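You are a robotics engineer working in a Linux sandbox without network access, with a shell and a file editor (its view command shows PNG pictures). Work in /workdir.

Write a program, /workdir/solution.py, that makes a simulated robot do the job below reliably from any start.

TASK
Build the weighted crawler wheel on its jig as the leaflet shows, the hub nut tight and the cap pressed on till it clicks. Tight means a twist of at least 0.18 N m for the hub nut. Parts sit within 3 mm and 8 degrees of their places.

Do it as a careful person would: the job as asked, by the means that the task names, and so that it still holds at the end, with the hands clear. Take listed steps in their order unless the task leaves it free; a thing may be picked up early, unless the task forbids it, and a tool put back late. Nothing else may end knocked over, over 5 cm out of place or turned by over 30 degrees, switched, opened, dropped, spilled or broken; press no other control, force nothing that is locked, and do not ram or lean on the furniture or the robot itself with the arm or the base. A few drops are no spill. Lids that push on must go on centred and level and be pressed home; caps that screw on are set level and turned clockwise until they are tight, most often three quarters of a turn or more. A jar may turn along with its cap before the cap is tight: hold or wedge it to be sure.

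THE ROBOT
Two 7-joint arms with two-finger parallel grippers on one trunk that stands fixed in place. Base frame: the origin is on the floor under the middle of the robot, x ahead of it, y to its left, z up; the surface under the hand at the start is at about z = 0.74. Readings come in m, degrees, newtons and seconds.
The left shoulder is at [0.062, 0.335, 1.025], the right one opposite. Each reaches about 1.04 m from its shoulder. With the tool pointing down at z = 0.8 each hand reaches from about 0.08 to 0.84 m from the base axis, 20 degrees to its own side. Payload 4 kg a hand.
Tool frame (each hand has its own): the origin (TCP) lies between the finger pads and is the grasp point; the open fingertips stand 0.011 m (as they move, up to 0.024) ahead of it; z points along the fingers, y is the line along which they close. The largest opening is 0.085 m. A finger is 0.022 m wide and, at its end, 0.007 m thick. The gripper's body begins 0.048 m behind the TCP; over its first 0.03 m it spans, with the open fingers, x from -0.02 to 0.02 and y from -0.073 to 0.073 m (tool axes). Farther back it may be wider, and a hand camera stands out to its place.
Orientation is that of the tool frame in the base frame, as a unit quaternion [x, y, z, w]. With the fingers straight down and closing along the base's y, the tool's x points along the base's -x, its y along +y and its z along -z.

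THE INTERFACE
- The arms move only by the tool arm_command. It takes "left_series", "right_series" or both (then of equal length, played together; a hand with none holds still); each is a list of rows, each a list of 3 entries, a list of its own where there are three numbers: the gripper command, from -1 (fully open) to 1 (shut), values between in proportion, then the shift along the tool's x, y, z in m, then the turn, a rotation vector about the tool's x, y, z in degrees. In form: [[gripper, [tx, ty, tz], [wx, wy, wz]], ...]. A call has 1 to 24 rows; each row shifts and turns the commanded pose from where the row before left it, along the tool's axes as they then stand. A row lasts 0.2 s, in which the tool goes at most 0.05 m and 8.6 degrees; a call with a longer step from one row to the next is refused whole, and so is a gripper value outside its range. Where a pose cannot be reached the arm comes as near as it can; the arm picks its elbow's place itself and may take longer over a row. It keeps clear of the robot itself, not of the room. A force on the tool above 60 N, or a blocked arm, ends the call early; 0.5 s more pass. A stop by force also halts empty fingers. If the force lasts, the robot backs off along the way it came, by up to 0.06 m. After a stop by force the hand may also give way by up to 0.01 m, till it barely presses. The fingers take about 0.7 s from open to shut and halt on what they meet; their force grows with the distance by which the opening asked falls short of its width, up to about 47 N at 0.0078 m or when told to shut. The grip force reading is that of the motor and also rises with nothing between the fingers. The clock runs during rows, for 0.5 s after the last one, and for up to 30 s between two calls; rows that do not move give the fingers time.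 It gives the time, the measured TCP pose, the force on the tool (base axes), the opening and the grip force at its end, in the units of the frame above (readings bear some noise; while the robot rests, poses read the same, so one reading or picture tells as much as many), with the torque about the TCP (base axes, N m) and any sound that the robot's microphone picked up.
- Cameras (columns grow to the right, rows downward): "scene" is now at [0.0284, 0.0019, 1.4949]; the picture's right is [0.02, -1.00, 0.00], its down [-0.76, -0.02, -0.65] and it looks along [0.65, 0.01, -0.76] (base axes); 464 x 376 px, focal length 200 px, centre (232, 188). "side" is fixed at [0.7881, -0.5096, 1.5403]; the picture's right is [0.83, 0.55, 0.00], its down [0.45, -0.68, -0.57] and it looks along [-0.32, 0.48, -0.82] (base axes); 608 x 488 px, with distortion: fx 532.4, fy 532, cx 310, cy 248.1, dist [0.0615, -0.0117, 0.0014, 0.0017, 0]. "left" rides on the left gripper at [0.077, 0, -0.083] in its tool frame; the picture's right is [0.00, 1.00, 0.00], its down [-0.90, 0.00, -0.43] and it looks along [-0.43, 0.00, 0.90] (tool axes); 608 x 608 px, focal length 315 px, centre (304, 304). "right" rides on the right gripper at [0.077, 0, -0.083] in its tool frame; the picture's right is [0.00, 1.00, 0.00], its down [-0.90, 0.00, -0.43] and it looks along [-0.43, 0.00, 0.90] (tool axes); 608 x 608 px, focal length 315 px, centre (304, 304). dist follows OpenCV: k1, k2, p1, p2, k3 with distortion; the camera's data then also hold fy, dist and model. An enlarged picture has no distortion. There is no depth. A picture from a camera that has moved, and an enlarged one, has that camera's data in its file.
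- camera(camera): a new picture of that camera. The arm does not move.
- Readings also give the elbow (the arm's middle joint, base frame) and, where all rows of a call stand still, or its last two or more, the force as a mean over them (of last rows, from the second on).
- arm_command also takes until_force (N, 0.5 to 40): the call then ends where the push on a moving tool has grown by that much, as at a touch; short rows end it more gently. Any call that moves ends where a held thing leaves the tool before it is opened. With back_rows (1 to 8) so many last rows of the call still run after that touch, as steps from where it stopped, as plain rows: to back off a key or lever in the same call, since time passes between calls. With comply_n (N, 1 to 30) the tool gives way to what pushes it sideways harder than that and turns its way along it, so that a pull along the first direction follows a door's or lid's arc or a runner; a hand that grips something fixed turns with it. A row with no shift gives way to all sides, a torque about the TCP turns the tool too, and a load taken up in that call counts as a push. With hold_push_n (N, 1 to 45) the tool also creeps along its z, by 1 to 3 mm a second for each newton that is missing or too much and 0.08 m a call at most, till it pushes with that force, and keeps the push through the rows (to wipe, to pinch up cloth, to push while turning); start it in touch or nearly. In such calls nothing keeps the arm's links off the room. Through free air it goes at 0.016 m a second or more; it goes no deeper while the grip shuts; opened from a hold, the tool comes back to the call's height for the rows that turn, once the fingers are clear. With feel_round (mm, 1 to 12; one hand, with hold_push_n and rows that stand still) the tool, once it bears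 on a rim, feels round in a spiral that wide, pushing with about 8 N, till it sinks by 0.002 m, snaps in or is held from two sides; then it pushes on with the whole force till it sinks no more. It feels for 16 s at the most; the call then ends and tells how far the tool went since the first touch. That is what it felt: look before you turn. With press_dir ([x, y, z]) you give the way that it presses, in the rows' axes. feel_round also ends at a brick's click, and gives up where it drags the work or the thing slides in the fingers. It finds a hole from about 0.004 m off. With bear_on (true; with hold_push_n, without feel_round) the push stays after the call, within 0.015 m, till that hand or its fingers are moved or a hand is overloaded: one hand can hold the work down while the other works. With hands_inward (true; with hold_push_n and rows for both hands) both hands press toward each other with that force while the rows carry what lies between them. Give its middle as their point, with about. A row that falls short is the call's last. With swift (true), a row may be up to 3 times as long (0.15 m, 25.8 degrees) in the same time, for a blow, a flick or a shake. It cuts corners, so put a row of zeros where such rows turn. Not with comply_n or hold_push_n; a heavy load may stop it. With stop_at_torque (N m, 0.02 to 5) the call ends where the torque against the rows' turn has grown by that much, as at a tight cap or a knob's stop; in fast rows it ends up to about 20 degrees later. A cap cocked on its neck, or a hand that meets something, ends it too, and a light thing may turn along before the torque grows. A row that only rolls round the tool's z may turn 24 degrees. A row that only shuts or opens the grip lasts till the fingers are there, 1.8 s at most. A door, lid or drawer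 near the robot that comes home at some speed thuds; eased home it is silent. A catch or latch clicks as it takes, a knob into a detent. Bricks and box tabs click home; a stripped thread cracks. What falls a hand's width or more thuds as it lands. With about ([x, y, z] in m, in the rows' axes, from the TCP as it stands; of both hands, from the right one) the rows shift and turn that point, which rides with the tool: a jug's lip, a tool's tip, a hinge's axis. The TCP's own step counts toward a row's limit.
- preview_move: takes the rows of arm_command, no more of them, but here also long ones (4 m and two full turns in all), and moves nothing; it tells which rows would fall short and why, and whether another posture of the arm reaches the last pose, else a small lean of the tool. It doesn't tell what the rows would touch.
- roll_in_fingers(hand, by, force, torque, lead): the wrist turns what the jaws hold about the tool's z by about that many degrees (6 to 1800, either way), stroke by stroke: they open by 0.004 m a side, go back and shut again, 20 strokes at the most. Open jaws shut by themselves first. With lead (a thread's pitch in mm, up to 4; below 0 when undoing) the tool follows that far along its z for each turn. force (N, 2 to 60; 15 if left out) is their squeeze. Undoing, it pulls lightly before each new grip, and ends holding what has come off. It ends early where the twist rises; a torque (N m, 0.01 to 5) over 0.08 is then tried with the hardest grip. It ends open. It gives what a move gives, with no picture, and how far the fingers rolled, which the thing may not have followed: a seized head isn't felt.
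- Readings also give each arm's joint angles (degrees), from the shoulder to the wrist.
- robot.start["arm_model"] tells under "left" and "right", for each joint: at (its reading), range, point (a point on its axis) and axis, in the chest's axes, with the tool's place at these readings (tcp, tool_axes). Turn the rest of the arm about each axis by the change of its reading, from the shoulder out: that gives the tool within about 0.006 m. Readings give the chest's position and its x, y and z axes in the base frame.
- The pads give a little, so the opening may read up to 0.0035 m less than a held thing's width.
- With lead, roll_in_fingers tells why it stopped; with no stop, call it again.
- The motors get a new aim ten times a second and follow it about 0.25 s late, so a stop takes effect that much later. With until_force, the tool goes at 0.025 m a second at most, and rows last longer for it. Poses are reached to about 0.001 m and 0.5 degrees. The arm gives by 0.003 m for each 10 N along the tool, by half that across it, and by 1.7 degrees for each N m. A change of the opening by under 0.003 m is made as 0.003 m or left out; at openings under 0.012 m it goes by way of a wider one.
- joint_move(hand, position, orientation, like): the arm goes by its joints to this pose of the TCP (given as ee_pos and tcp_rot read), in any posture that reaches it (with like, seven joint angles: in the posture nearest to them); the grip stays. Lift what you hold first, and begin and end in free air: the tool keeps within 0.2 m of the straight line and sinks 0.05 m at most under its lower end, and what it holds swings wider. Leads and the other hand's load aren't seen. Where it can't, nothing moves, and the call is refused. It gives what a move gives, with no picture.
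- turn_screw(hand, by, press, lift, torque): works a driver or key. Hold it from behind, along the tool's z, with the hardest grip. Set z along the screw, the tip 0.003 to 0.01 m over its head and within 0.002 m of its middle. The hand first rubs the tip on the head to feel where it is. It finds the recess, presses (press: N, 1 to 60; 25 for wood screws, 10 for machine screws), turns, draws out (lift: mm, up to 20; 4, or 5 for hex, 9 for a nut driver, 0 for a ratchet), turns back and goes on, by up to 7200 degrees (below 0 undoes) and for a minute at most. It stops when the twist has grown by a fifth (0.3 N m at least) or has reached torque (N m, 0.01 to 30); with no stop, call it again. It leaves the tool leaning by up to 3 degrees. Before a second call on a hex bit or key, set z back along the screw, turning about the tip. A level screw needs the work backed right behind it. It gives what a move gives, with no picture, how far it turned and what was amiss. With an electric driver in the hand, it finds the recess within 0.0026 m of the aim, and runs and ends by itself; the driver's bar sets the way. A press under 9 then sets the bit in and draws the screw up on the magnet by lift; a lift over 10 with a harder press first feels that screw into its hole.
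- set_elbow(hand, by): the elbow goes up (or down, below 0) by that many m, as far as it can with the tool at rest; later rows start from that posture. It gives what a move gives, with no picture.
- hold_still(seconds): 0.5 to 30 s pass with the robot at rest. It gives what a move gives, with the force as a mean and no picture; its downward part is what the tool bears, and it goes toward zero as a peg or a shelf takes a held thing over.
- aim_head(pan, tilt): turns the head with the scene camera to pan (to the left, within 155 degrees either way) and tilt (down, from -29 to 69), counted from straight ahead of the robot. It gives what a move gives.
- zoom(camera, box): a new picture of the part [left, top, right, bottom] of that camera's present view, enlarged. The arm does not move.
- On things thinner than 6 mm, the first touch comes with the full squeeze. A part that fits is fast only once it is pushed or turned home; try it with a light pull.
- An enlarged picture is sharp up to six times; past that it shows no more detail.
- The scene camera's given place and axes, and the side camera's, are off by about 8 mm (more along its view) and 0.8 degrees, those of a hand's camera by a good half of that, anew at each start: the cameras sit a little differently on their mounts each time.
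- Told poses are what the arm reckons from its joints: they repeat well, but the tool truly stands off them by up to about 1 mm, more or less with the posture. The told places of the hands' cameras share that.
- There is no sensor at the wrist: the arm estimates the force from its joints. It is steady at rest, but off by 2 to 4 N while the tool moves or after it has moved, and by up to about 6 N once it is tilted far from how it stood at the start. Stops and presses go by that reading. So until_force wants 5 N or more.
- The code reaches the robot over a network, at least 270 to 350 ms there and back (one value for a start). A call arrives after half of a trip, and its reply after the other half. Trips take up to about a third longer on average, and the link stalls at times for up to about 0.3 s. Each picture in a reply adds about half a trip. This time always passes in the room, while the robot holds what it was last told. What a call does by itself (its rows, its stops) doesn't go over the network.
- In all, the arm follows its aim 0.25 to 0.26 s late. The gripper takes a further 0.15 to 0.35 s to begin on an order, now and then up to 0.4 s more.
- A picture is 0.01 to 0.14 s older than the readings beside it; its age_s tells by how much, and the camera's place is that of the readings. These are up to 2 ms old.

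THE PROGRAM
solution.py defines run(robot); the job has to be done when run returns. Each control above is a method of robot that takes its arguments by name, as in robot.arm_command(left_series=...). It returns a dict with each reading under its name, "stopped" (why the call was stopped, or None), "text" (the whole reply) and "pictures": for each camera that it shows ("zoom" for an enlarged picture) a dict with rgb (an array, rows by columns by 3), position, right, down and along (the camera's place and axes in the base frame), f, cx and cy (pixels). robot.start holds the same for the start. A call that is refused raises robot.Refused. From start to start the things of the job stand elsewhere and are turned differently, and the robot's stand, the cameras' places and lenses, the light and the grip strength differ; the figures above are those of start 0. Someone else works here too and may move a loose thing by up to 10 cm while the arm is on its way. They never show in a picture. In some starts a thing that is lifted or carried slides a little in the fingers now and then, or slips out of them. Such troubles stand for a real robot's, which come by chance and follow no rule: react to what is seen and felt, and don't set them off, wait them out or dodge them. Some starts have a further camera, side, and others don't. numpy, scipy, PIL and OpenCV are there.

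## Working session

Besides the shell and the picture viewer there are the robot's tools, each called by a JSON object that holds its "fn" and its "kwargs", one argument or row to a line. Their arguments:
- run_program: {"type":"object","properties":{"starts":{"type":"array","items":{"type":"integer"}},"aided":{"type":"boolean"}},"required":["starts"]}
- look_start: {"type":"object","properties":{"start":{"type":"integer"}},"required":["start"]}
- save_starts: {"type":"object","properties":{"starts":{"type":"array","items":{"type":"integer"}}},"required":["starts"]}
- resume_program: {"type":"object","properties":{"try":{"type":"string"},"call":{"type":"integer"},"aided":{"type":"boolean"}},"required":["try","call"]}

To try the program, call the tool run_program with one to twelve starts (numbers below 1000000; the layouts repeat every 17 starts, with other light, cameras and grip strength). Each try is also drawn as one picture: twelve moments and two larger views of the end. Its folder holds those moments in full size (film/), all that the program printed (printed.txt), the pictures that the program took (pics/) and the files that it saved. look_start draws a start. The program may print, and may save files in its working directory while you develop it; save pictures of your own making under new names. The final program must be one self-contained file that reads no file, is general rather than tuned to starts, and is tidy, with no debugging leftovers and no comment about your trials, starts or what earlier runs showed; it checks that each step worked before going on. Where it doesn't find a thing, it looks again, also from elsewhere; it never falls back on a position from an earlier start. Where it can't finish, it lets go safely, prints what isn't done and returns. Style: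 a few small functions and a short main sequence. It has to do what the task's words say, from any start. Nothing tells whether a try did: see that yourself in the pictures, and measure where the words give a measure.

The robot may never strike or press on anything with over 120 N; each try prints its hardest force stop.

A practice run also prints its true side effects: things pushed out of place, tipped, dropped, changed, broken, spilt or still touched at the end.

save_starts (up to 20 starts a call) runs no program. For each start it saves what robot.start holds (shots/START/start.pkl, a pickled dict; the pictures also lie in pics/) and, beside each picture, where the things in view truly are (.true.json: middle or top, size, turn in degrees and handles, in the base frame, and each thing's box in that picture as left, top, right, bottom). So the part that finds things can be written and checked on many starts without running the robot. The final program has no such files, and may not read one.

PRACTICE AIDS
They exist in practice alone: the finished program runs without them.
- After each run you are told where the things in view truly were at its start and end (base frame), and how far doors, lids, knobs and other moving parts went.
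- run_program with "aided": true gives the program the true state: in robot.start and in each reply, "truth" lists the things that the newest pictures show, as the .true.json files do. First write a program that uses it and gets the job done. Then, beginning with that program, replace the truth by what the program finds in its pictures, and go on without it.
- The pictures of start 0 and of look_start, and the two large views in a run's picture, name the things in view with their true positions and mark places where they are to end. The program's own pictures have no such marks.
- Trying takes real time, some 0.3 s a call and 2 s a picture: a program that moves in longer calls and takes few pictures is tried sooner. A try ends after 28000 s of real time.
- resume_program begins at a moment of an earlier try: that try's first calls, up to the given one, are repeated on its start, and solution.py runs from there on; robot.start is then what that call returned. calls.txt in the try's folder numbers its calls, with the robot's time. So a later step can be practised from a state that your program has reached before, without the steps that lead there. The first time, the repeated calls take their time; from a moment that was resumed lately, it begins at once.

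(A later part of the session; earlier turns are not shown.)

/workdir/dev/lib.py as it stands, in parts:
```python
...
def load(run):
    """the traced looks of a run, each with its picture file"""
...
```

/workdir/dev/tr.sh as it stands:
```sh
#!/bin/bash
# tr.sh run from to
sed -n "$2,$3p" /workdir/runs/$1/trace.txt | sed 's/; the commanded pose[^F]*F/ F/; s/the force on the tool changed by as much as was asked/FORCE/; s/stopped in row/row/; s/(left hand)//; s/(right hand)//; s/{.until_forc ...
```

```bash
cd /workdir; cat src/h_work.py src/i_main.py
```

```text
# ---------------------------------------------------------------- finding, carrying and fitting parts

NUDGES = [(0, 0), (0.8, 0), (-0.8, 0), (0, 0.8), (0, -0.8), (1.7, 0), (-1.7, 0)]
NUT_TORQUE = 0.35


def seated(part, goal):
    error = middle(part.kind.shape, part.pose) - middle(part.kind.shape, goal)
    return part.share > 0.3 and norm(error[:2]) < 3.5 and -3 < error[2] < 2 and tilt_of(part.pose) < 5


class Worker:
    """Works with one hand at a time; the other one waits beside the trunk."""

    def __init__(self, robot):
        self.robot, self.hands = robot, [Hand(robot, 'left'), Hand(robot, 'right')]
        self.hand, self.scene, self.mirages = self.hands[0], Scene(None), []
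        self.load, self.origin, self.troubled = None, None, False

    def get_ready(self):
        """Find the jig, and let each hand calibrate its camera on it and look over its half of the board."""
        for hand in self.hands:
            park(hand)
        rough = find_jig(self.robot, self.hands)
        for hand in self.hands:
            self.use(hand)
            self.scene.plate = hand.plate = calibrate(hand, rough)
            self.survey(hand.side)
        return True

    def use(self, hand):
        if hand is not self.hand:
            self.rise()
            park(self.hand)
        self.hand, self.scene.plate = hand, hand.plate

    def spare_room(self, tools):
        """For each tool pose, how far the hand and its load are from the known things and from the surroundings."""
        balls = hand_balls(self.hand.opening)
        if self.load:
            balls = np.vstack([balls, np.pad(apply(self.load.pose, self.load.kind.shape.hull[::3]), ((0, 0), (0, 1)))])
        points = apply(tools, balls[:, :3])
        return (self.scene.room(points) - balls[:, 3]).min(-1), (self.scene.elbow_room(points) - balls[:, 3]).min(-1)

    def travel(self, goal, exact=True):
        """Go to the goal: up, across at a height that clears everything, and down."""
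        def raised(poses):
            return np.array([shift(z=max(0, height - T[2, 3])) @ T for T in poses])

        hand = self.hand
        distance, rotation = norm((goal - hand.pose)[:3, 3]), sum(norm(rotvec(inv(a) @ b)) for a, b in itertools.pairwise([hand.pose] + hand.way(goal)))
        way = [hand.pose] + hand.way(goal, int(distance / 15 + rotation / 8) + 1)
        allowed = min(0, *self.spare_room(np.array([hand.pose, goal]))[1])
        for height in min(goal[2, 3], hand.pose[2, 3]) + np.arange(0, 160, 8):
            room, spare = self.spare_room(raised(way))
            if room.min() > 10 and spare.min() >= allowed:
                break
        poses = list(raised([hand.pose] + hand.way(goal, int(max(distance / 38, rotation / 8)) + 1))) + [goal]
        failure = hand.follow([T for T, before in zip(poses, [hand.pose] + poses) if norm(T - before) > 1e-6], rest=2)
        if failure and (exact or hand.reading['stopped']):
            raise Trouble(failure)
        hand.raise_elbow()

    def rise(self, height=HOVER):
        self.hand.follow([shift(z=height) @ self.hand.pose], rest=0)

    def watch(self, point, distance, roll, offset, radius):
        self.travel(outlook(self.hand, point, distance, roll, offset=offset), exact=False)
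        return self.hand.look(point, radius)

    def survey(self, side, roll=50, reach=0.):
        """Look over one half of the board."""
        for x, y in (75, 65), (75, 195), (-75, 195), (-75, 65):
            self.scene.scan(self.watch(self.scene.at(x, side * y, BOARD), 280 + 2 * reach, roll, (0, -0.3), 120 + reach), reach)

    def sightings(self, kind):
        return [part for part in self.scene.loose if part.kind is kind]

    def trusted(self, part):
        """Whether no closer look has come to nothing at that place."""
        return all(norm(middle(part.kind.shape, part.pose) - place) > 25 for place in self.mirages)

    def missing(self, kind):
        return sum(map(self.trusted, self.sightings(kind))) < len(self.scene.free_seats(kind))

    def survey_jig(self, kind, roll):
        """Look from two sides for a part that has fallen on the jig."""
        views = [self.watch(self.scene.at(z=20), 200 + kind.shape.radius, roll + more, (0, -0.1), 60 + 2 * kind.shape.radius) for more in (0, 90)]
        self.scene.scan_jig(kind, [view.among(self.scene.wheel) for view in views])

    def find(self, kind):
        """A loose part of that kind: one that is in the way, or else the clearest. While one is missing, it is searched for."""
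        for roll, reach in (50, 0), (130, 40), (200, 100):
            for hand in sorted(self.hands, key=lambda hand: hand is not self.hand):
                if self.missing(kind):
                    self.use(hand)
                    self.survey(hand.side, roll, reach)
            if self.missing(kind):
                self.survey_jig(kind, 30 + roll / 2)
        if not self.sightings(kind):
            raise Stuck(f'no loose {kind.name} was found')
        return max(self.sightings(kind), key=lambda part: (self.trusted(part), self.scene.from_jig(part) < 0, part.share))

    def replace(self, old, new=None):
        self.scene.loose = [part for part in self.scene.loose if part is not old] + ([new] if new else [])
        return new

    def close_up(self, part):
        others = [other for other in self.scene.wheel + self.scene.loose if other is not part]
        return self.hand.look(middle(part.kind.shape, part.pose), 1.2 * part.kind.shape.radius + 18).among(others)

    def inspect(self, part):
        """Look at the part and its neighbours anew, then at the part from two sides: gives it, exactly placed, and a view."""
        kind, place = part.kind, middle(part.kind.shape, part.pose)
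        self.scene.scan(self.watch(place, 260, 50, (0, -0.3), 125), 100)
        part = min(self.sightings(kind), key=lambda seen: norm(seen.pose[:3, 3] - place), default=None)
        if part is None or norm(part.pose[:3, 3] - place) > 130:
            self.mirages.append(place)
            raise Trouble(f'the {kind.name} is not where it was')
        views, place = [self.close_up(part)], middle(kind.shape, part.pose)
        self.travel(outlook(self.hand, place, 180, 140, offset=(0, 0)), exact=False)
        views.append(self.close_up(part))
        guesses = [part.pose] + search(kind.shape, self.scene.resting(kind, place), views[1], 8, 4)
        seen = Part(kind, *best_fit(kind.shape, guesses, views, [5, 5, 3, 8, 8, 8], 1.5))
        if self.scene.from_jig(part) < 0:
            seen = self.scene.settle(seen, views)
        if kind.symmetry == 90:
            seen = Part(kind, *best_fit(kind.shape, [seen.pose @ turn(z=a) for a in range(0, 90, 5)], views, [2, 2, 2, 5, 5, 8]))
        if not credible(seen):
            self.mirages.append(place)
            self.replace(part)
            raise Trouble(f'what looked like the {kind.name} is not')
        return self.replace(part, seen), views[1]

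    def choose(self, kind):
        """Inspect a part of that kind with the hand that is to take it: gives the part, a view of it and the plan."""
        part = self.find(kind)
        plan = plan_next(self.scene, self.hands, part)
        for hands in self.hands, None:
            self.use(plan.hand)
            part, view = self.inspect(part)
            plan = plan_next(self.scene, hands or [self.hand], part)
            if plan.cost < HOPELESS and plan.hand is self.hand:
                return part, view, plan
        raise Trouble(f'the {kind.name} cannot be gripped where it lies')

    def pick(self, part, view, plan):
        hand, kind = self.hand, part.kind
        hand.open_to(kind.width + kind.gap)
        self.travel(shift(*HOVER * way_out(part.pose)) @ part.pose @ plan.grasp)
        pose, share = fit(kind.shape, part.pose, [view, self.close_up(part)], [1, 1, 0.5, 1.5, 1.5, 2])
        if share < 0.17:
            raise Trouble(f'the {kind.name} is not where it was')
        tool = pose @ plan.grasp
        hand.move(shift(*25 * way_out(pose)) @ tool, rest=0)
        hand.move(tool, step=5, until_force=12)
        hand.open_to(kind.width - kind.squeeze)
        self.load, self.origin = Part(kind, inv(plan.grasp)), pose
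        if self.scene.from_jig(part) < 0:
            self.origin = laid(kind.shape, plan.goal, free_spots(self.scene, part)[0], self.scene.ground)
        if not self.holding():
            raise Trouble(f'the fingers missed the {kind.name}')
        self.replace(part)
        hand.move(shift(*20 * way_out(pose)) @ tool, step=10, rest=0)

    def holding(self):
        return self.load is not None and -3.5 < self.hand.opening - self.load.kind.width < 4

    def check_load(self):
        """Measure how the load sits in the fingers: as before, unless the picture shows that it slid."""
        hand, (kind, held, _) = self.hand, self.load
        if not self.holding():
            raise Trouble(f'the {kind.name} slipped out')
        view = hand.look(middle(kind.shape, hand.pose @ held), 1.2 * kind.shape.radius + 18)
        pivot = shift(z=tip_ahead(kind.width) - 4)
        swung = [hand.pose @ pivot @ shift(z=z) @ turn(y=a) @ inv(pivot) @ held for z in (0, 4) for a in range(-18, 19, 6)]
        pose, share = fit(kind.shape, hand.pose @ held, [view], [0.5, 0.5, 0.5, 1, 1.5, 1], 1, hand.pose)
        slid, better = best_fit(kind.shape, search(kind.shape, swung, view, 8, 3), [view], [2, 0.5, 2, 1, 4, 1], 1, hand.pose)
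        self.load = Part(kind, inv(hand.pose) @ (slid if better > max(share + 0.12, 0.45) else pose))

    def locate(self, shape, T, reach):
        """The level move that takes a shape on the jig from pose T to where the hand, in its present posture, sees it."""
        view = self.hand.look(middle(shape, T), 1.2 * shape.radius + 15 + reach)
        view.among([part for part in self.scene.wheel[1:] if part.kind.shape is not shape])
        if self.load:
            view.blockers.append(self.load._replace(pose=self.hand.pose @ self.load.pose))
        guesses = [T] + search(shape, [T @ turn(z=a) for a in (0, -4, 4)], view, reach, 2)
        pose, share = best_fit(shape, guesses, [view], [1, 1, 0.1, 0.05, 0.05, 2], 1)
        return pose @ inv(T) if share > 0.4 else np.eye(4)

    def check_seat(self, kind, seat):
        """The seat as it is seen from above it, by the clearest thing that is in line with it."""
        shape, level = {INNER_RIM: (PEG, PEG_HEIGHT), BRASS_WEIGHT: (INNER, 0), LOCK_RING: (INNER, 0), HUB_CAP: (NUT, NUT_HOME)}.get(kind, (STUD, 0))
        return self.locate(shape, self.scene.plate @ shift(z=level), 3) @ seat

    def check_jig(self):
        """Follow the jig, if its board has been pushed."""
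        marks = [(part.kind.shape, part.pose) for part in self.scene.wheel if part.kind in LARGE_KINDS]
        shape, T = marks[-1] if marks else (PEG, self.scene.plate @ shift(z=PEG_HEIGHT))
        self.travel(outlook(self.hand, middle(shape, T), 200, 60), exact=False)
        moved = (self.locate(shape, T, 25) @ T - T)[:2, 3]
        if norm(moved) > 2:
            for hand in self.hands:
                hand.plate = shift(*moved) @ hand.plate
            self.use(self.hand)

    def lower(self, goal):
        """Lower the load to the goal, or till it touches something; gives how far above the goal it stopped."""
        tool = goal @ inv(self.load.pose)
        self.hand.follow([shift(z=-1.5) @ tool], step=2.5, until_force=9)
        if not self.holding():
            raise Trouble(f'the {self.load.kind.name} slipped out')
        return (self.hand.measured() - tool)[2, 3]

    def set_down(self, goal):
        """Put the load down on the table."""
        self.travel(shift(z=30) @ goal @ inv(self.load.pose))
        self.check_load()
        self.hand.move(shift(z=8) @ goal @ inv(self.load.pose))
        self.lower(goal)
        self.scene.loose.append(Part(self.load.kind, goal))
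        self.let_go()

    def insert(self, seat):
        """Line the load up with its seat by sight and lower it in; if it lands on an edge, lift it and try a little aside."""
        hand, kind = self.hand, self.load.kind
        entry = 10 if kind in (INNER_RIM, BRASS_WEIGHT) else self.scene.at(z=INNER.height)[2] - seat[2, 3]
        tool = seat @ inv(self.load.pose)
        forward = unit(tool[:3, 0] * [1, 1, 0])
        aside = kind.shape.radius + 12 if kind in LARGE_KINDS else 0
        self.travel(shift(*(entry + 35) * UP - aside * forward) @ tool, exact=False)
        self.check_load()
        seat = self.check_seat(kind, seat)
        self.travel(shift(z=entry + 14) @ seat @ inv(self.load.pose))
        for along, across in NUDGES:
            self.check_load()
            goal = shift(*along * forward + across * np.cross(UP, forward)) @ seat
            hand.move(shift(z=entry + 3) @ goal @ inv(self.load.pose))
            if self.lower(goal) < 2.5:
                return self.let_go()
            hand.move(shift(z=entry + 6) @ goal @ inv(self.load.pose), step=5)
        raise Trouble(f'the {kind.name} does not go into its seat')

    def let_go(self):
        hand = self.hand
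        hand.open_to(hand.opening + 6)
        self.load = None
        self.withdraw()

    def withdraw(self):
        """Rise clear of the wheel and open wide, so that the fingers hide little from the camera."""
        self.rise(np.clip(TABLE_GUESS + 105 - lowest(self.hand.pose, self.hand.opening), 30, 105))
        self.hand.open_to(FULLY_OPEN)

    def examine(self, kind, seats):
        """Look at the seats from two sides: gives the part of that kind that stands best at one of them, and that seat."""
        views, place, found = [], self.scene.at(z=(middle(kind.shape, seats[0]) - self.scene.at())[2]), []
        radius = kind.shape.radius + norm(kind.seats[0][:2, 3])
        for roll in sorted((55, 150), key=lambda roll: abs(roll - self.hand.posture(self.hand.pose)[4])):
            view = self.watch(place, 150 + radius, roll, (0, -0.1), 1.2 * radius + 18)
            views.append(view.among([part for part in self.scene.wheel if part.kind is not kind or len(kind.seats) > 1]))
        for seat in seats:
            for T in [seat] + search(kind.shape, [shift(z=z) @ seat for z in (0, 3, 6, 10, 20)], views[1], 2, 3):
                pose, share = fit(kind.shape, T, views, [1, 1, 2, 3, 3, 3])
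                found.append((Part(kind, pose, share * any(view.has_colour(kind, pose) for view in views)), seat))
        return max(found, key=lambda item: item[0].share)

    def confirm(self, kind):
        """Tell whether one more part of that kind is in its seat, and note it."""
        part, seat = self.examine(kind, self.scene.free_seats(kind))
        if seated(part, seat):
            self.scene.fitted.append(Part(kind, inv(self.scene.plate) @ seat))
        elif part.share > 0.45:
            self.scene.loose.append(part)
        return seated(part, seat)

    def fit_part(self, kind):
        """Make the next move with a part of that kind; tells whether it is now in its seat."""
        if self.troubled and self.confirm(kind):
            return True
        part, view, plan = self.choose(kind)
        self.pick(part, view, plan)
        if norm((plan.goal[:3, 3] - self.scene.at())[:2]) > 25:
            self.set_down(plan.goal)
            return False
        self.insert(plan.goal)
        if not self.confirm(kind):
            raise Trouble(f'the {kind.name} does not sit in its seat')
        return True

    def get_clear(self):
        """Empty the hand; a part that is still held goes back to where it was taken from."""
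        self.hand.look()
        if self.holding():
            return self.set_down(self.origin)
        if self.load:
            self.scene.fallen.add(self.load.kind)
        self.let_go()

    def put_down_here(self):
        if self.holding():
            self.hand.follow([placed(self.hand.pose, [*self.hand.pose[:2, 3], TABLE_GUESS])], step=5, until_force=8)
            self.let_go()

    def leave(self):
        """Put down what is still held, at the worst right where the hand is, and take the hand clear."""
        for step in self.get_clear, self.put_down_here, lambda: park(self.hand):
            with contextlib.suppress(Trouble, self.robot.Refused):
                step()

    def attempt(self, step, *arguments):
        """Repeat a step till it tells that it is done."""
        self.mirages = []
        for _ in range(10):
            try:
                if self.troubled:
                    self.get_clear()
                if self.troubled and all(hand.plate is not None for hand in self.hands):
                    self.check_jig()
                done, self.troubled = step(*arguments), False
                if done:
                    return
            except (Trouble, self.robot.Refused) as trouble:
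                print(f'Trying again: {trouble}.')
                self.troubled = True
        raise Stuck('it did not work in several tries')

    def over_stud(self, level, opening):
        """With the hand that reaches it best, the upright tool pose whose fingertips are round the stud at that level."""
        point = self.scene.at(z=level + tip_ahead(opening))
        self.use(min(self.hands, key=lambda hand: hand.strain(placed(facing(hand, point, 150), point)) - 0.1 * (hand is self.hand)))
        point = self.scene.at(z=level + tip_ahead(opening))
        return placed(facing(self.hand, point, 150), point)

    def tighten_nut(self):
        """Run the nut down its thread, putting the hand back in line after every few strokes.

        Tells whether it is down and has withstood the torque twice running."""
        tool = self.over_stud(NUT_HOME + 3, HUB_NUT.width)
        hand, home = self.hand, self.scene.plate @ shift(z=NUT_HOME)
        nut, _ = self.examine(HUB_NUT, [self.scene.plate @ HUB_NUT.seats[0], home])
        tool = shift(*(middle(NUT, nut.pose) - home[:3, 3])[:2]) @ tool
        hand.open_to(HUB_NUT.width + 10)
        self.travel(shift(z=25) @ tool)
        tight = 0
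        for _ in range(12):
            hand.move(tool, step=5, until_force=12)
            hand.reading = self.robot.roll_in_fingers(hand=hand.name, by=420, force=20, torque=NUT_TORQUE, lead=1)
            tight = tight + 1 if 'torque' in (hand.reading['stopped'] or '') else 0
            hand.open_to(HUB_NUT.width + 10)
            hand.look(middle(NUT, home), 25)
            if tight == 2:
                break
        self.withdraw()
        self.scene.fitted[-1] = Part(HUB_NUT, shift(z=NUT_HOME))
        return tight == 2 and seated(*self.examine(HUB_NUT, [home]))

    def press_cap(self):
        """Press on the cap with the shut fingertips, harder and harder; tells whether it clicked home."""
        tool = self.over_stud(CAP_HOME + CAP.height, 0)
        hand, home = self.hand, self.scene.plate @ shift(z=CAP_HOME)
        hand.open_to(1)
        self.travel(shift(z=20) @ tool)
        hand.follow([tool], step=2.5, until_force=6)
        for force in 15, 25, 35, 45:
            if not self.clicked():
                hand.play(hand.still(8), hold_push_n=force)
        hand.look()
        self.withdraw()
        return self.clicked() and seated(*self.examine(HUB_CAP, [home]))

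    def clicked(self):
        return any(word in hand.sounds for hand in self.hands for word in ('snap', 'click'))


# ---------------------------------------------------------------- the job

STACK = [INNER_RIM] + [BRASS_WEIGHT] * 4 + [LOCK_RING, CRAWLER_TYRE, OUTER_RIM, HUB_WASHER, HUB_NUT]


def run(robot):
    worker = Worker(robot)
    steps = [('find the jig', worker.get_ready)] + [(f'fit the {kind.name}', worker.fit_part, kind) for kind in STACK]
    steps += [('tighten the hub nut', worker.tighten_nut), ('fit the hub cap', worker.fit_part, HUB_CAP), ('press the cap home', worker.press_cap)]
    try:
        while steps:
            worker.attempt(*steps[0][1:])
            steps.pop(0)
        print('The wheel is built.')
    except Stuck as problem:
        print(f'Stopped: {problem}. Not done: {", ".join(step[0] for step in steps)}.')
    worker.leave()
```

```bash
cd /workdir; dev/tr.sh 018_start43 190 265 260; cat dev/trace.py
```

```text
 [l t=962] grip 35.6 F [-1.2 1.9 -0.3] p [564.5 -44.9 831. ] w 35.2
 [l t=965] uf12 F [-0.9 1.1 -1.8] p [565.3 -44.9 831.1] w 35.2
 ROLL t=978 the twist at the wrist rose to the torque asked for 2.0 None [564.9 -45.2 831.2] M [-0.12, -0.51, 0.13] j7 35.9
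 [l t=979] grip 35.6 F [-1.5 -0.1 -1.2] p [564.9 -45.2 831.2] w 35.2
 [l t=982] grip 85.0 F [-0.9 -0.5 -0.6] p [564.9 -45.2 868.7] w 84.9
 fit#65 examine NUT v[126, 127] share 0.82 at [565.36 -44.65 809.28] tilt 0.6 d [-0.1 0.03 0.01] r [ 0.48 -0.35 -0.01]
 fit#66 inspect CAP v[129, 130] share 0.93 at [ 687.82 -288.72 745.7 ] tilt 0.2 d [0. 0. 0.01] r [0. 0. 0.02]
PICK hub cap right t=1008 cost 10.1 lean 16/16/16 held [ 7.15 -0. 27.66] stretch 562/538 roll 308/65 goal [ 0. 0. 63.]
 [r t=1012] grip 26.0 F [-0.3 -1.8 -1. ] p [ 700.3 -278.5 858.9] w 25.5
 fit#67 pick CAP v[130, 131] share 0.94 at [ 688.12 -288.99 746.23] tilt 0.2 d [ 0.3 -0.27 0.53] r [0.03 0.01 0. ]
 [r t=1018] row 1 : the force on the tool passed its limit at 60 N (the readings are from after the stop) F [ 0.7 -2.4 -0.7] p [ 686.8 -287.6 803.8] w 25.5
!! TROUBLE row 1 : the force on the tool passed its limit at 60 N (the readings are from after the stop); the commanded pose is now the measured one
 [r t=1020] grip 31.5 F [ 0.4 -2.7 -0.8] p [ 686.5 -287.9 804.3] w 31.5
 [r t=1023] grip 85.0 F [-0.9 -0.9 -1.9] p [ 686.5 -288.2 871. ] w 84.9
 fit#68 locate OUTER v[133] share 0.94 at [565.49 -46.09 794.48] tilt 0.0 d [ 0.46 -0.49 0.01] r [0. 0. 0.]
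 fit#69 examine CAP v[134, 135] share 0.04 at [565.9 -48.43 827.36] tilt 0.7 d [ 0.03 0.09 -0.11] r [-0.62 -0.22 0. ]
 fit#70 inspect CAP v[137, 138] share 0.94 at [ 687.93 -288.79 746.08] tilt 0.3 d [0. 0. 0.01] r [-0. -0. -0.05]
PICK hub cap right t=1044 cost 10.1 lean 16/16/16 held [-7.15 0. 27.66] stretch 562/640 roll 128/49 goal [ 0. 0. 63.]
 [r t=1048] grip 26.0 F [ 0.2 -2. -0.3] p [ 701. -278. 859.5] w 26.5
 fit#71 pick CAP v[138, 139] share 0.95 at [ 688.23 -288.77 746.23] tilt 0.2 d [0.3 0.02 0.15] r [-0.22 -0.3 -0. ]
!! TROUBLE the right hand fell short
 [r t=1058] grip 32.5 F [-0.7 -1.3 -0.3] p [ 688.7 -286.7 802.4] w 32.4
 [r t=1063] grip 85.0 F [ 0.3 -2.6 -0.7] p [ 686.8 -289.3 861.4] w 85.1
 [r t=1070] grip 85.0 F [-0.8 -2.4 -1. ] p [588.7 -55.6 913.2] w 85.1
 fit#72 locate OUTER v[141] share 0.93 at [565.2 -46.07 794.43] tilt 0.0 d [ 0. -0. -0.02] r [ 0. 0. -0.]
 fit#73 examine CAP v[142, 143] share 0.01 at [564.9 -42.99 834.87] tilt 3.2 d [-0. 0.17 0.4 ] r [ 1.64 -2.72 -0.04]
 fit#74 inspect CAP v[145, 146] share 0.95 at [ 687.77 -288.6 746.26] tilt 0.2 d [0.01 0.01 0.02] r [ 0. -0. 0.]
PICK hub cap right t=1090 cost 10.1 lean 16/16/16 held [ 7.15 -0. 27.66] stretch 562/538 roll 308/65 goal [ 0. 0. 63.]
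 [r t=1094] grip 26.0 F [ 0.7 -1.3 -1.7] p [ 701.2 -279. 859. ] w 26.5
 fit#75 pick CAP v[146, 147] share 0.93 at [ 687.94 -288.83 746.44] tilt 0.2 d [ 0.16 -0.22 0.18] r [ 0.04 0.05 -0. ]
!! TROUBLE the right hand fell short
 [r t=1103] grip 32.5 F [ 0.8 -1.9 -0.4] p [ 688.9 -287.3 802.2] w 32.4
 [r t=1107] grip 85.0 F [ 0. -2.6 -0.7] p [ 687.2 -289.5 862.1] w 85.1
 fit#76 locate OUTER v[149] share 0.94 at [565.4 -46. 794.45] tilt 0.0 d [-0. -0. -0.01] r [ 0. 0. -0.]
 fit#77 examine CAP v[150, 151] share 0.02 at [564.94 -42.97 834.82] tilt 4.1 d [0.03 0.18 0.35] r [ 2.78 -2.99 -0.06]
 fit#78 inspect CAP v[153, 154] share 0.93 at [ 687.93 -288.63 745.95] tilt 0.2 d [0.1 0.06 0.47] r [0.23 0.08 0.02]
PICK hub cap right t=1129 cost 10.1 lean 16/16/16 held [-7.15 0. 27.66] stretch 562/640 roll 128/49 goal [ 0. 0. 63.]
 [r t=1133] grip 26.0 F [ 0. -1.4 -0.6] p [ 701.6 -277.9 858.2] w 26.5
 fit#79 pick CAP v[154, 155] share 0.94 at [ 688.13 -288.7 746.07] tilt 0.2 d [ 0.2 -0.08 0.11] r [-0.2 -0.26 -0. ]
!! TROUBLE the right hand fell short
 [r t=1142] grip 32.5 F [ 0.8 -0.7 0.3] p [ 689.8 -286.4 801.2] w 32.4
 [r t=1147] grip 85.0 F [-0.2 -2.4 -1.9] p [ 687.7 -289.2 862.8] w 85.1
 [r t=1153] grip 85.0 F [ 0.8 -1. 0. ] p [587.4 -55.8 912.8] w 85.1
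 fit#80 locate OUTER v[157] share 0.94 at [565.32 -46.03 794.5 ] tilt 0.0 d [-0. 0. 0.01] r [-0. -0. -0.]
 fit#81 examine CAP v[158, 159] share 0.05 at [568.52 -44.24 824.23] tilt 1.4 d [ 0.28 0.31 -0.25] r [-1.12 0.77 -0.01]
 fit#82 inspect CAP v[161, 162] share 0.95 at [ 688. -288.87 746.11] tilt 0.2 d [0.01 0.01 0.02] r [-0. -0. 0.]
PICK hub cap right t=1174 cost 10.1 lean 16/16/16 held [ 7.15 -0. 27.66] stretch 562/538 roll 308/65 goal [ 0. 0. 63.]
 [r t=1178] grip 26.0 F [-1.7 -1.4 -1.2] p [ 701.2 -278.6 859.1] w 26.5
 fit#83 pick CAP v[162, 163] share 0.95 at [ 688.16 -289. 746.42] tilt 0.2 d [ 0.16 -0.12 0.3 ] r [0.04 0.09 0. ]
!! TROUBLE the right hand fell short
 [r t=1187] grip 32.5 F [-0.7 -1.6 0. ] p [ 688.9 -286.5 800.9] w 32.0
 [r t=1191] grip 85.0 F [ 0.8 -1.6 -1.6] p [ 687.1 -288.9 863.3] w 85.1
 fit#84 locate OUTER v[165] share 0.94 at [565.3 -46.05 794.46] tilt 0.0 d [ 0. -0. -0.01] r [0. 0. 0.]
 fit#85 examine CAP v[166, 167] share 0.05 at [568.55 -44.43 823.94] tilt 1.9 d [ 0.31 0.11 -0.53] r [-1.77 0.68 -0.02]
 fit#86 inspect CAP v[169, 170] share 0.93 at [ 687.88 -288.87 745.78] tilt 0.3 d [0.01 0.24 0.31] r [ 0.26 0.07 -0.03]
PICK hub cap right t=1214 cost 10.1 lean 16/16/16 held [ 7.15 -0. 27.66] stretch 562/538 roll 308/65 goal [ 0. 0. 63.]
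 [r t=1218] grip 26.0 F [-1.1 -1.7 -1. ] p [ 701.6 -278.4 858.9] w 26.5
 fit#87 pick CAP v[170, 171] share 0.93 at [ 687.87 -288.84 745.94] tilt 0.3 d [-0.02 0.03 0.15] r [-0.03 0.06 0. ]
 [r t=1226] uf12 F [ 0.8 -1. -0.4] p [ 687. -289. 768.5] w 26.5
 [r t=1227] grip 5.0 F [ 0.8 -1.4 -0.6] p [ 687. -289. 768.6] w 13.6
 fit#88 check_load CAP v[172] share 0.80 at [565.15 -45.56 862.68] tilt 0.6 d [ 0.13 -0.16 -0.15] r [-0.06 0.49 0.02]
 LOAD [ 0.13 -0.16 -0.15] [-0.06 0.49 0.02] true-est None
 fit#89 locate NUT v[173] share 0.79 at [565.43 -45.64 811.02] tilt 0.0 d [-0. -0.01 0.02] r [0. 0. 0.]
 fit#90 check_load CAP v[174] share 0.82 at [566.15 -46.01 842.65] tilt 0.1 d [ 0.17 -0.02 -0.2 ] r [ 0.14 0.22 -0.04]
 LOAD [ 0.17 -0.02 -0.2 ] [ 0.14 0.22 -0.04] true-est None
 [r t=1245] uf9 F [-1. -1.3 2.1] p [565.1 -45.8 847.4] w 13.6
 GAP 0.6 
 [r t=1247] grip 19.6 F [-1. -1.9 -0.7] p [564.8 -45.9 845.9] w 19.6
 [r t=1249] grip 85.0 F [-0.6 -2. -0.8] p [564.6 -46.1 876.2] w 84.9
 fit#91 examine CAP v[175, 176] share 0.96 at [565.17 -45.67 825.47] tilt 0.3 d [0.34 0.29 0.99] r [0.27 0.16 0. ]
 [r t=1266] grip 1.0 F [ 0. -2.3 -0.8] p [555.6 -64.7 895.2] w 0.0
 [r t=1271] uf6 F [-1.5 -2.3 2. ] p [565.7 -44.7 855.2] w 0.0
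 [r t=1273] {'hold_push_n': 15} ['heard: snap'] F [-4.2 -4.9 14.7] p [566. -44.6 853.8] w 0.0
 [r t=1278] grip 85.0 F [ 0. -1.7 -1.2] p [565.2 -45.2 874. ] w 85.1
 fit#92 examine CAP v[178, 179] share 0.93 at [565.7 -45.82 824.01] tilt 0.3 d [-0.07 0.12 0.54] r [0.28 0.13 0. ]
 [r t=1286] grip 85.0 F [-0.9 -1.9 -0.6] p [584.9 -51.5 895.1] w 85.1


# ---- DEV tracing
import pickle, time
np.set_printoptions(precision=2, suppress=True, linewidth=200)
LOG, FITS, LINES = [], [], []
TAG = ['']
NAME = {v: k for k, v in dict(INNER=INNER, WEIGHT=WEIGHT, RING=RING, TYRE=TYRE, OUTER=OUTER, WASHER=WASHER, NUT=NUT, CAP=CAP, PEG=PEG, STUD=STUD).items()}
def note(*a):
    LINES.append(' '.join(str(x) for x in a))
_look = Hand.look
def _traced_look(self, point=None, radius=None):
    v = _look(self, point, radius)
    LOG.append(dict(tag=TAG[0], hand=self.name, tool=v.tool, mount=self.mount, opening=v.opening, f=v.f, centre=v.centre, point=point, radius=radius,
                    t=self.reading['t'], sum=int(v.rgb.astype('i8').sum()), joints=self.read('joint angles'), elbow=self.read('elbow'), plate=self.plate,
                    truth=[t for t in self.reading.get('truth', []) if 'size' in t and max(t['size']) < 0.11]))
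    v.index = len(LOG) - 1
    return v
Hand.look = _traced_look
WALL = [0]
def _report(self, what):
    r = self.reading
    if r['left_elbow'][1] > WALL[0]: WALL[:] = r['left_elbow'][1], r['t']
    extra = [l for l in r['text'].split('\n') if ':' not in l or any(w in l.lower() for w in ('sound', 'heard', 'click', 'felt', 'thud', 'roll'))]
    if r["stopped"] or extra or what:
        note('     [%s t=%.0f]' % (self.name[0], r['t']), what, (r['stopped'] or '').split('; the comm')[0].replace('the force on the tool changed by as much as was asked', 'FORCE'), extra or '', 'F', self.read('wrist_force'), 'p', self.read('ee_pos') * 1000, 'w %.1f' % self.opening)
_play = Hand.play
def _traced_play(self, rows, **o):
    s = _play(self, rows, **o)
    _report(self, o or ('grip %.1f' % ((1 - self.grip) * 42.5) if len(rows) == 1 and not any(rows[0][1]) else ''))
    return s
Hand.play = _traced_play
_fit = fit
def fit(shape, T, views, sigma, reach=1.2, axes=np.eye(4)):
    pose, share = _fit(shape, T, views, sigma, reach, axes)
    import sys
    who = sys._getframe(1)
    while who.f_code.co_name.startswith('<') or who.f_code.co_name == 'best_fit': who = who.f_back
    who = who.f_code.co_name
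    if who not in ('identify', 'calibrate', 'scan_jig'):
        if who in ('inspect', 'examine', 'locate', 'settle') and FITS and FITS[-1]['who'] == who and FITS[-1]['views'] == [v.index for v in views]:
            if share <= FITS[-1]['share']: return pose, share
            FITS.pop(); LINES.pop()
        if who == 'check_load' and FITS and FITS[-1]['views'] == [v.index for v in views] and share < FITS[-1]['share'] + 0.05: return pose, share
        FITS.append(dict(who=who, shape=NAME[shape], T=T, pose=pose, share=share, views=[v.index for v in views], sigma=sigma, axes=axes,
                         blockers=[(NAME[p.kind.shape], p.pose) for p in views[-1].blockers]))
        R = axes[:3, :3].T
        note('   fit#%d %s %s v%s share %.2f' % (len(FITS) - 1, who, NAME[shape], FITS[-1]['views'], share), 'at', middle(shape, pose), 'tilt %.1f' % tilt_of(pose),
             'd', R @ (middle(shape, pose) - middle(shape, T)), 'r', R @ rotvec(pose @ inv(T)))
    return pose, share
_pick = Worker.pick
def _traced_pick(self, part, view, plan):
    T = part.pose @ plan.grasp; h = plan.hand
    note('PICK', part.kind.name, h.name, 't=%.0f' % h.reading['t'], 'cost %.1f' % plan.cost, 'lean %.0f/%.0f/%.0f' % (angle(plan.grasp[:3, 2], -UP), angle(T[:3, 2], -UP), angle((plan.goal @ plan.grasp)[:3, 2], -UP)),
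         'held', inv(plan.grasp)[:3, 3], 'stretch %.0f/%.0f roll %.0f/%.0f' % (h.posture(T)[1], h.posture((plan.goal @ plan.grasp))[1], h.posture(T)[4], h.posture((plan.goal @ plan.grasp))[4]), 'goal', (inv(self.scene.plate) @ plan.goal)[:3, 3])
    return _pick(self, part, view, plan)
Worker.pick = _traced_pick
_trouble = Trouble.__init__
def _traced_trouble(self, *a):
    note('!! TROUBLE', *a); Exception.__init__(self, *a)
Trouble.__init__ = _traced_trouble
def dump(**k):
    note('max left elbow y', WALL, 'cpu %.0f' % time.process_time())
    open('trace.txt', 'w').write('\n'.join(LINES) + '\n')
    pickle.dump(dict(log=LOG, fits=FITS, **k), open('log.pkl', 'wb'))

_check_load = Worker.check_load
def _traced_check_load(self):
    before = self.load.pose
    _check_load(self)
    sh = self.load.kind.shape; d = middle(sh, self.load.pose) - middle(sh, before); r = rotvec(self.load.pose @ inv(before))
    tr = [1000 * np.array(t['centre']) - middle(sh, self.hand.pose @ self.load.pose) for t in LOG[-1]['truth'] if 'centre' in t]
    tr = min(tr, key=norm, default=None)
    note('   LOAD', 'SLID' if norm(d) > 1.2 or norm(r) > 3 else '', d, r, 'true-est', None if tr is None else self.hand.pose[:3, :3].T @ tr)
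Worker.check_load = _traced_check_load
_lower = Worker.lower
def _traced_lower(self, goal):
    g = _lower(self, goal); note('   GAP %.1f' % g, 'JAM' if g > 2.5 else ''); return g
Worker.lower = _traced_lower
class _Robot:
    def __init__(self, r): self.r = r
    def __getattr__(self, n): return getattr(self.r, n)
    def roll_in_fingers(self, **k):
        r = self.r.roll_in_fingers(**k); h = k['hand']
        note('     ROLL t=%.0f' % r['t'], r['stopped'], r.get('fingers rolled'), r.get('heard'), np.array(r[h + '_ee_pos']) * 1000, 'M', r[h + '_moment'], 'j7', r[h + '_joint angles'][6])
        return r
_run = run
def run(robot):
    try: _run(_Robot(robot))
    finally: dump()
```

```bash
cd /workdir; ls runs/018_start43 runs/018_start43/film; grep -n "10[0-9][0-9]\.\|11[0-9][0-9]\.\|12[0-2][0-9]\." runs/018_start43/calls.txt | head -120 | cut -c1-220; cat dev/show.py
```

```text
runs/018_start43:
calls.txt
film
film.png
log.pkl
pics
printed.txt
solution.py
trace.txt

runs/018_start43/film:
00_0s.png
01_40s.png
02_86s.png
03_133s.png
04_191s.png
05_276s.png
06_423s.png
07_592s.png
08_781s.png
09_960s.png
10_1129s.png
11_1294s.png
423:423 1001.2 s arm_command
424:424 1001.5 s zoom
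425:425 1002.3 s zoom
426:426 1006.2 s arm_command
427:427 1007.8 s set_elbow
428:428 1008.1 s zoom
429:429 1012.0 s arm_command
430:430 1016.1 s arm_command
431:431 1016.4 s zoom
432:432 1017.9 s arm_command
433:433 1018.2 s camera
434:434 1019.7 s arm_command
435:435 1020.9 s arm_command
436:436 1022.7 s arm_command
437:437 1025.4 s arm_command
438:438 1025.7 s zoom
439:439 1029.8 s arm_command
440:440 1030.1 s zoom
441:441 1034.0 s arm_command
442:442 1034.3 s zoom
443:443 1039.0 s arm_command
444:444 1039.3 s zoom
445:445 1040.2 s zoom
446:446 1044.1 s arm_command
447:447 1044.4 s zoom
448:448 1048.3 s arm_command
449:449 1051.5 s arm_command
450:450 1053.3 s set_elbow
451:451 1053.6 s zoom
452:452 1054.9 s arm_command
453:453 1056.1 s arm_command
454:454 1056.4 s camera
455:455 1058.5 s arm_command
456:456 1059.7 s arm_command
457:457 1060.9 s arm_command
458:458 1062.9 s arm_command
459:459 1068.6 s arm_command
460:460 1069.6 s arm_command
461:461 1071.4 s set_elbow
462:462 1071.7 s zoom
463:463 1075.8 s arm_command
464:464 1076.1 s zoom
465:465 1080.0 s arm_command
466:466 1080.3 s zoom
467:467 1085.0 s arm_command
468:468 1085.3 s zoom
469:469 1086.1 s zoom
470:470 1089.9 s arm_command
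471:471 1090.2 s zoom
472:472 1094.1 s arm_command
473:473 1098.2 s arm_command
474:474 1098.5 s zoom
475:475 1099.7 s arm_command
476:476 1100.9 s arm_command
477:477 1101.2 s camera
478:478 1103.2 s arm_command
479:479 1104.4 s arm_command
480:480 1105.6 s arm_command
481:481 1107.4 s arm_command
482:482 1110.1 s arm_command
483:483 1110.4 s zoom
484:484 1114.5 s arm_command
485:485 1114.8 s zoom
486:486 1118.7 s arm_command
487:487 1119.0 s zoom
488:488 1123.6 s arm_command
489:489 1123.9 s zoom
490:490 1124.7 s zoom
491:491 1128.6 s arm_command
492:492 1128.9 s zoom
493:493 1132.6 s arm_command
494:494 1136.0 s arm_command
495:495 1137.4 s set_elbow
496:496 1137.7 s zoom
497:497 1138.9 s arm_command
498:498 1140.1 s arm_command
499:499 1140.4 s camera
500:500 1142.5 s arm_command
501:501 1143.7 s arm_command
502:502 1144.9 s arm_command
503:503 1146.7 s arm_command
504:504 1152.4 s arm_command
505:505 1153.4 s arm_command
506:506 1154.9 s set_elbow
507:507 1155.2 s zoom
508:508 1159.3 s arm_command
509:509 1159.6 s zoom
510:510 1163.4 s arm_command
511:511 1163.7 s zoom
512:512 1168.5 s arm_command
513:513 1168.8 s zoom
514:514 1169.7 s zoom
515:515 1173.5 s arm_command
516:516 1173.8 s zoom
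517:517 1178.2 s arm_command
518:518 1182.2 s arm_command
519:519 1182.5 s zoom
520:520 1183.8 s arm_command
521:521 1185.0 s arm_command
522:522 1185.3 s camera
523:523 1187.3 s arm_command
524:524 1188.5 s arm_command
525:525 1189.7 s arm_command
526:526 1191.3 s arm_command
527:527 1194.0 s arm_command
528:528 1194.2 s zoom
529:529 1198.4 s arm_command
530:530 1198.7 s zoom
531:531 1202.5 s arm_command
532:532 1202.8 s zoom
533:533 1207.6 s arm_command
534:534 1208.8 s arm_command
535:535 1209.1 s zoom
536:536 1209.9 s zoom
537:537 1213.7 s arm_command
538:538 1214.0 s zoom
539:539 1217.9 s arm_command
540:540 1221.9 s arm_command
541:541 1222.2 s zoom
542:542 1223.6 s arm_command
exec(open('/workdir/dev/lib.py').read())
# usage: show.py run  f12 f13 (fits) or v12 (plain views) ; [size=..] [cols=..]
run=sys.argv[1]; d=load(run); ims=[]; opt=dict(size=400,cols=4)
for a in sys.argv[2:]:
    if '=' in a: k,x=a.split('='); opt[k]=int(x)
    elif a[0]=='v': ims.append(draw(view(d['log'][int(a[1:])]),None,None,text=a))
    else:
        f=d['fits'][int(a[1:])]; sh=globals()[f['shape']]
        for i in (f['views'] if a[0]=='F' else f['views'][-1:]):
            v=view(d['log'][i])
            if i==f['views'][-1]: v.blockers=[Part(Kind('',globals()[n],0,0,0,0,0),T) for n,T in f['blockers']]
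            ims.append(draw(v,sh,f['pose'],text='%s %.2f'%(a,f['share'])))
sheet(ims,cols=min(opt['cols'],len(ims)),size=opt['size'])
```

```bash
cd /workdir; cat dev/lib.py; python3 - <<'E'
import pickle, numpy as np
np.set_printoptions(precision=1,suppress=True,linewidth=200)
d=pickle.load(open('runs/018_start43/log.pkl','rb'))
for i in range(128,173):
    l=d['log'][i]; print(i,round(l['t']),l['hand'],l['tool'][:3,3],l['tool'][:3,2]*10,l['tool'][:3,0]*10,l['joints'],l['elbow']*1000)
E
python3 dev/show.py runs/018_start43 v128 v131 v132 v139 v140 v147 v148 v171 size=400 cols=4
```

```text
import pickle,glob,json,os,sys
from PIL import Image
for _f in sorted(glob.glob('/workdir/src/*.py')): exec(compile(open(_f).read(),_f,'exec'))
np.set_printoptions(precision=2,suppress=True,linewidth=200)
def load(run):
    """the traced looks of a run, each with its picture file"""
    d=pickle.load(open(f'/workdir/runs/{run}/log.pkl','rb'))
    cache=f'/workdir/runs/{run}/sums.pkl'
    if os.path.exists(cache): sums=pickle.load(open(cache,'rb'))
    else:
        sums={int(np.array(Image.open(f).convert('RGB')).astype('i8').sum()):f for f in sorted(glob.glob(f'/workdir/runs/{run}/pics/*.png'))}
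        pickle.dump(sums,open(cache,'wb'))
    for i,e in enumerate(d['log']): e['file']=sums.get(e['sum']); e['i']=i
    return d
def view(e,mount=None):
    pic=dict(rgb=np.array(Image.open(e['file']).convert('RGB')),f=e['f'],cx=e['centre'][0]+.5,cy=e['centre'][1]+.5)
    return View(pic,e['tool']@(e['mount'] if mount is None else mount),e['tool'],e['opening'])
def sheet(ims,out='/tmp/m.png',cols=4,size=400):
    ims=[cv2.resize(np.asarray(i),(size,size),interpolation=cv2.INTER_AREA) for i in ims]
    while len(ims)%cols: ims.append(ims[0]*0)
    Image.fromarray(np.vstack([np.hstack(ims[k:k+cols]) for k in range(0,len(ims),cols)])).save(out)
def draw(v,shape,T,im=None,colour=(0,255,0),text=None):
    im=v.rgb.copy() if im is None else im
    if T is not None:
        for p in v.outline(shape,T)[1]: cv2.circle(im,tuple(int(a) for a in np.round(p*16)),22,colour,-1,cv2.LINE_AA,4)
    if text: cv2.putText(im,text,(8,36),0,1.1,(255,255,0),2)
    return im
NAMES={'inner rim':'INNER','brass weight':'WEIGHT','green lock ring':'RING','crawler tyre':'TYRE','outer rim':'OUTER','hub washer':'WASHER','hub nut':'NUT','hub cap':'CAP'}
def truth(start):
    best={}
    for f in glob.glob(f'/workdir/shots/{start%17}/pics/*.true.json'):
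        for t in json.load(open(f))['things']:
            if t['name'] in NAMES: best[(t['name'],tuple(t['centre']))]=t
    return list(best.values())
128 1001 right [ 714.1 -311.4  924.5] [ -0.1  -0.  -10. ] [-6.9  7.2  0. ] [  7.6  54.9  18.8  42.1 -15.3  85.  138.9] [ 403.  -290.  1265.1]
129 1001 right [ 714.1 -311.5  924.7] [ -0.1  -0.  -10. ] [-6.9  7.2  0. ] [  7.6  54.9  18.8  42.1 -15.3  85.  138.9] [ 403.  -290.  1265.1]
130 1008 right [ 700.7 -279.   859.2] [  0.   0. -10.] [7.2 7.  0. ] [ 12.1  55.1  19.5  54.4 -16.8  72.5  48.7] [ 400. -263. 1264.]
131 1016 right [ 687.7 -288.8  828. ] [ 2.4 -1.4 -9.6] [-8.3  4.8 -2.7] [  8.1  46.9  -0.9  79.5  15.9  42.2 130.4] [ 364.9 -291.9 1312. ]
132 1018 right [ 687.1 -288.5  803.9] [ 2.3 -1.4 -9.6] [-8.3  4.8 -2.7] [  8.3  49.1  -0.6  80.1  16.4  39.7 129.4] [ 374.9 -289.  1300. ]
133 1025 right [587.1 -56.5 913. ] [ -0.   0. -10.] [-8.6  5.   0. ] [ 23.   45.2  -9.   63.8   6.6  71.4 118.3] [ 336.1 -218.  1321.9]
134 1030 right [555.9 -64.6 896.7] [  0.  -0. -10.] [ 5.   8.6 -0. ] [35.  41.4 12.7 74.5 -9.1 64.9 38.1] [ 291.9 -174.  1339.2]
135 1034 right [585.4 -52.2 896.6] [  0.   0. -10.] [-9.   4.3 -0. ] [ 22.5  46.1 -10.9  65.5   8.4  68.9 121.3] [ 342.  -219.1 1317. ]
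136 1039 right [ 713.3 -312.1  926.6] [ -0.1  -0.  -10. ] [-6.9  7.2  0. ] [ -0.3  54.6  -5.9  41.7   5.1  84.2 130.2] [ 402.9 -337.  1268.9]
137 1039 right [ 713.2 -311.9  926.5] [ -0.1  -0.  -10. ] [-6.9  7.2  0. ] [ -0.3  54.6  -5.9  41.7   5.1  84.2 130.2] [ 402.9 -337.  1268.9]
138 1044 right [ 701.1 -278.5  859.7] [  0.   0. -10.] [7.2 7.  0. ] [  9.3  54.9  12.2  53.8 -10.5  72.1  45.3] [ 400.9 -280.1 1266. ]
139 1053 right [ 687.7 -288.2  828.7] [ 2.4 -1.3 -9.6] [ 8.3 -4.9  2.7] [ 18.4  47.4  18.   80.1  -5.6  41.  -34. ] [ 356.8 -236.9 1308.1]
140 1056 right [ 689.1 -287.2  802.5] [ 2.4 -1.5 -9.6] [ 8.3 -4.8  2.8] [ 19.   50.   18.4  80.8  -5.6  38.  -35. ] [ 368.  -229.8 1294.1]
141 1071 right [588.7 -55.9 912.9] [  0.  -0. -10.] [-8.6  5.1 -0. ] [ 22.8  45.5  -9.9  63.4   7.6  71.6 117.1] [ 338.1 -218.8 1320. ]
142 1076 right [556.8 -64.8 896.2] [ -0.  -0. -10.] [ 5.1  8.6 -0. ] [34.  41.6 11.3 74.  -8.3 65.2 37.4] [ 295.  -178.  1337.8]
143 1080 right [584.8 -52.2 896.7] [  0.   0. -10.] [-9.   4.3 -0. ] [ 22.1  46.1 -11.9  65.7   9.3  68.8 120.8] [ 342.1 -220.9 1317. ]
144 1085 right [ 713.4 -311.8  926.3] [  0.   0. -10.] [-7.   7.2 -0. ] [ -0.8  54.3  -7.1  42.5   5.7  83.3 130.3] [ 401.  -340.1 1271. ]
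145 1085 right [ 713.5 -311.7  926.5] [  0.   0. -10.] [-7.   7.2 -0. ] [ -0.8  54.3  -7.1  42.5   5.7  83.3 130.3] [ 401.  -340.1 1271. ]
146 1090 right [ 701.3 -278.4  859.4] [ -0.1   0.  -10. ] [ 7.2  7.  -0. ] [ 8.9 55.2 11.4 53.1 -9.9 72.7 44.8] [ 402.9 -282.2 1263.9]
147 1098 right [ 687.5 -288.7  829.1] [ 2.4 -1.4 -9.6] [-8.3  4.9 -2.8] [  5.2  47.   -6.1  79.7  21.6  42.6 126.1] [ 366.  -307.9 1311.9]
148 1101 right [ 689.5 -288.   801.8] [ 2.4 -1.5 -9.6] [-8.3  4.8 -2.8] [  6.   49.7  -5.3  79.7  22.9  40.4 124.9] [ 379.  -302.2 1296.9]
149 1110 right [587.6 -56.5 913.3] [ -0.   0. -10.] [-8.7  5.   0. ] [ 20.6  45.9 -14.4  63.4  10.7  72.  115.8] [ 344.  -229.9 1319. ]
150 1114 right [557.1 -64.9 897.4] [ -0.  -0. -10.] [ 5.1  8.6 -0. ] [32.  41.4  7.4 73.9 -5.4 65.  35.4] [ 298.8 -187.1 1339.9]
151 1119 right [585.7 -52.4 895.9] [  0.   0. -10.] [-9.   4.3 -0. ] [ 20.6  46.6 -15.2  65.4  11.9  69.2 119.1] [ 347.  -228.2 1315.2]
152 1124 right [ 711.8 -311.8  928.1] [  0.   0. -10.] [-7.   7.1  0. ] [ -2.3  54.4 -11.7  42.6   9.5  83.6 128.7] [ 401.  -348.9 1271.1]
153 1124 right [ 711.9 -311.7  928.3] [  0.   0. -10.] [-7.   7.1  0. ] [ -2.3  54.4 -11.7  42.6   9.5  83.6 128.7] [ 401.  -348.9 1271.1]
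154 1129 right [ 701.8 -278.2  858.7] [ -0.  -0. -10.] [ 7.2  6.9 -0. ] [ 7.4 55.   7.3 53.3 -6.2 72.1 42.4] [ 403.2 -291.  1264.9]
155 1137 right [ 687.2 -289.   828.6] [ 2.4 -1.3 -9.6] [ 8.3 -4.8  2.7] [ 21.8  48.2  24.5  80.4 -13.3  41.7 -27.9] [ 355. -219. 1303.]
156 1140 right [ 689.6 -286.8  801.2] [ 2.5 -1.5 -9.6] [ 8.3 -4.7  2.9] [ 22.9  50.9  24.9  81.5 -13.3  37.6 -29. ] [ 365.1 -207.9 1288. ]
157 1155 right [587.7 -56.1 913. ] [  0.   0. -10.] [-8.6  5.1  0. ] [ 21.4  45.4 -12.6  64.    9.3  71.2 116.3] [ 339.9 -226.  1320.9]
158 1159 right [556.2 -65.2 896.2] [ -0.  -0. -10.] [ 5.1  8.6 -0. ] [32.1 41.5  7.6 74.  -5.4 65.  35.3] [ 300.1 -186.  1338.9]
159 1163 right [585.1 -52.4 896.3] [ -0.   0. -10.] [-9.   4.3  0. ] [ 20.4  46.8 -15.5  65.   12.   69.6 119.1] [ 348.  -229.  1314.1]
160 1168 right [ 714.  -311.1  927.6] [  0.   0. -10.] [-7.   7.1  0. ] [ -1.9  54.6 -10.4  42.    8.2  83.7 129.5] [ 402.  -346.9 1269.9]
161 1168 right [ 714.2 -311.1  927.7] [  0.   0. -10.] [-7.   7.1  0. ] [ -1.9  54.6 -10.4  42.    8.2  83.7 129.5] [ 402.  -346.9 1269.9]
162 1174 right [ 701.5 -279.2  859.1] [ -0.  -0. -10.] [ 7.2  6.9 -0. ] [ 8.1 55.   9.  53.4 -7.5 72.2 43.1] [ 403.1 -286.9 1264.9]
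163 1182 right [ 687.5 -288.6  828.8] [ 2.4 -1.4 -9.6] [-8.3  4.8 -2.8] [  3.8  47.2  -8.6  79.8  24.1  42.9 124.6] [ 368. -315. 1312.]
164 1185 right [ 689.2 -287.2  800.9] [ 2.4 -1.5 -9.6] [-8.3  4.8 -2.8] [  4.8  49.9  -7.4  79.9  25.3  40.6 122.8] [ 381.  -307.9 1297. ]
165 1194 right [588.8 -56.9 914. ] [ -0.   0. -10.] [-8.6  5.   0. ] [ 19.4  46.2 -16.8  63.2  12.5  72.3 114.6] [ 346.9 -235.1 1316.9]
166 1198 right [556.6 -64.9 896.3] [ -0.   0. -10.] [5.1 8.6 0. ] [29.8 41.3  3.5 74.2 -2.7 64.5 33.5] [ 304.2 -196.  1341.1]
167 1202 right [585.3 -52.1 896. ] [  0.  -0. -10.] [-9.   4.3 -0. ] [ 19.   47.2 -18.8  65.   14.7  69.8 117.5] [ 352.9 -234.8 1311.9]
168 1209 right [ 711.6 -312.7  927.7] [ -0.   0. -10.] [-6.9  7.2  0. ] [ -3.3  54.6 -14.9  42.6  12.2  83.8 127.2] [ 400.9 -355.1 1270. ]
169 1209 right [ 711.6 -312.7  927.7] [ -0.  -0. -10.] [-6.9  7.2  0. ] [ -3.3  54.6 -14.9  42.6  12.2  83.8 127.2] [ 400.9 -355.1 1270. ]
170 1214 right [ 701.8 -279.1  859. ] [ -0.   0. -10.] [ 7.2  6.9 -0. ] [ 6.2 55.1  4.4 52.8 -3.8 72.3 41.2] [ 404.  -298.  1265.1]
171 1222 right [ 687.4 -288.4  828.2] [ 2.4 -1.3 -9.6] [-8.3  4.8 -2.7] [  1.6  47.6 -12.4  79.6  27.8  43.8 122.5] [ 370. -327. 1310.]
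172 1239 right [564.8 -46.  885.1] [ 0.7  2.6 -9.6] [-2.5 -9.3 -2.7] [  35.7   39.1   21.9   85.8  -34.2   52.7 -104.6] [ 280.  -179.1 1350. ]Traceback (most recent call last):
  File "/workdir/dev/show.py", line 3, in <module>
    run=sys.argv[1]; d=load(run); ims=[]; opt=dict(size=400,cols=4)
                       ~~~~^^^^^
  File "<string>", line 7, in load
FileNotFoundError: [Errno 2] No such file or directory: '/workdir/runs/runs/018_start43/log.pkl'
```

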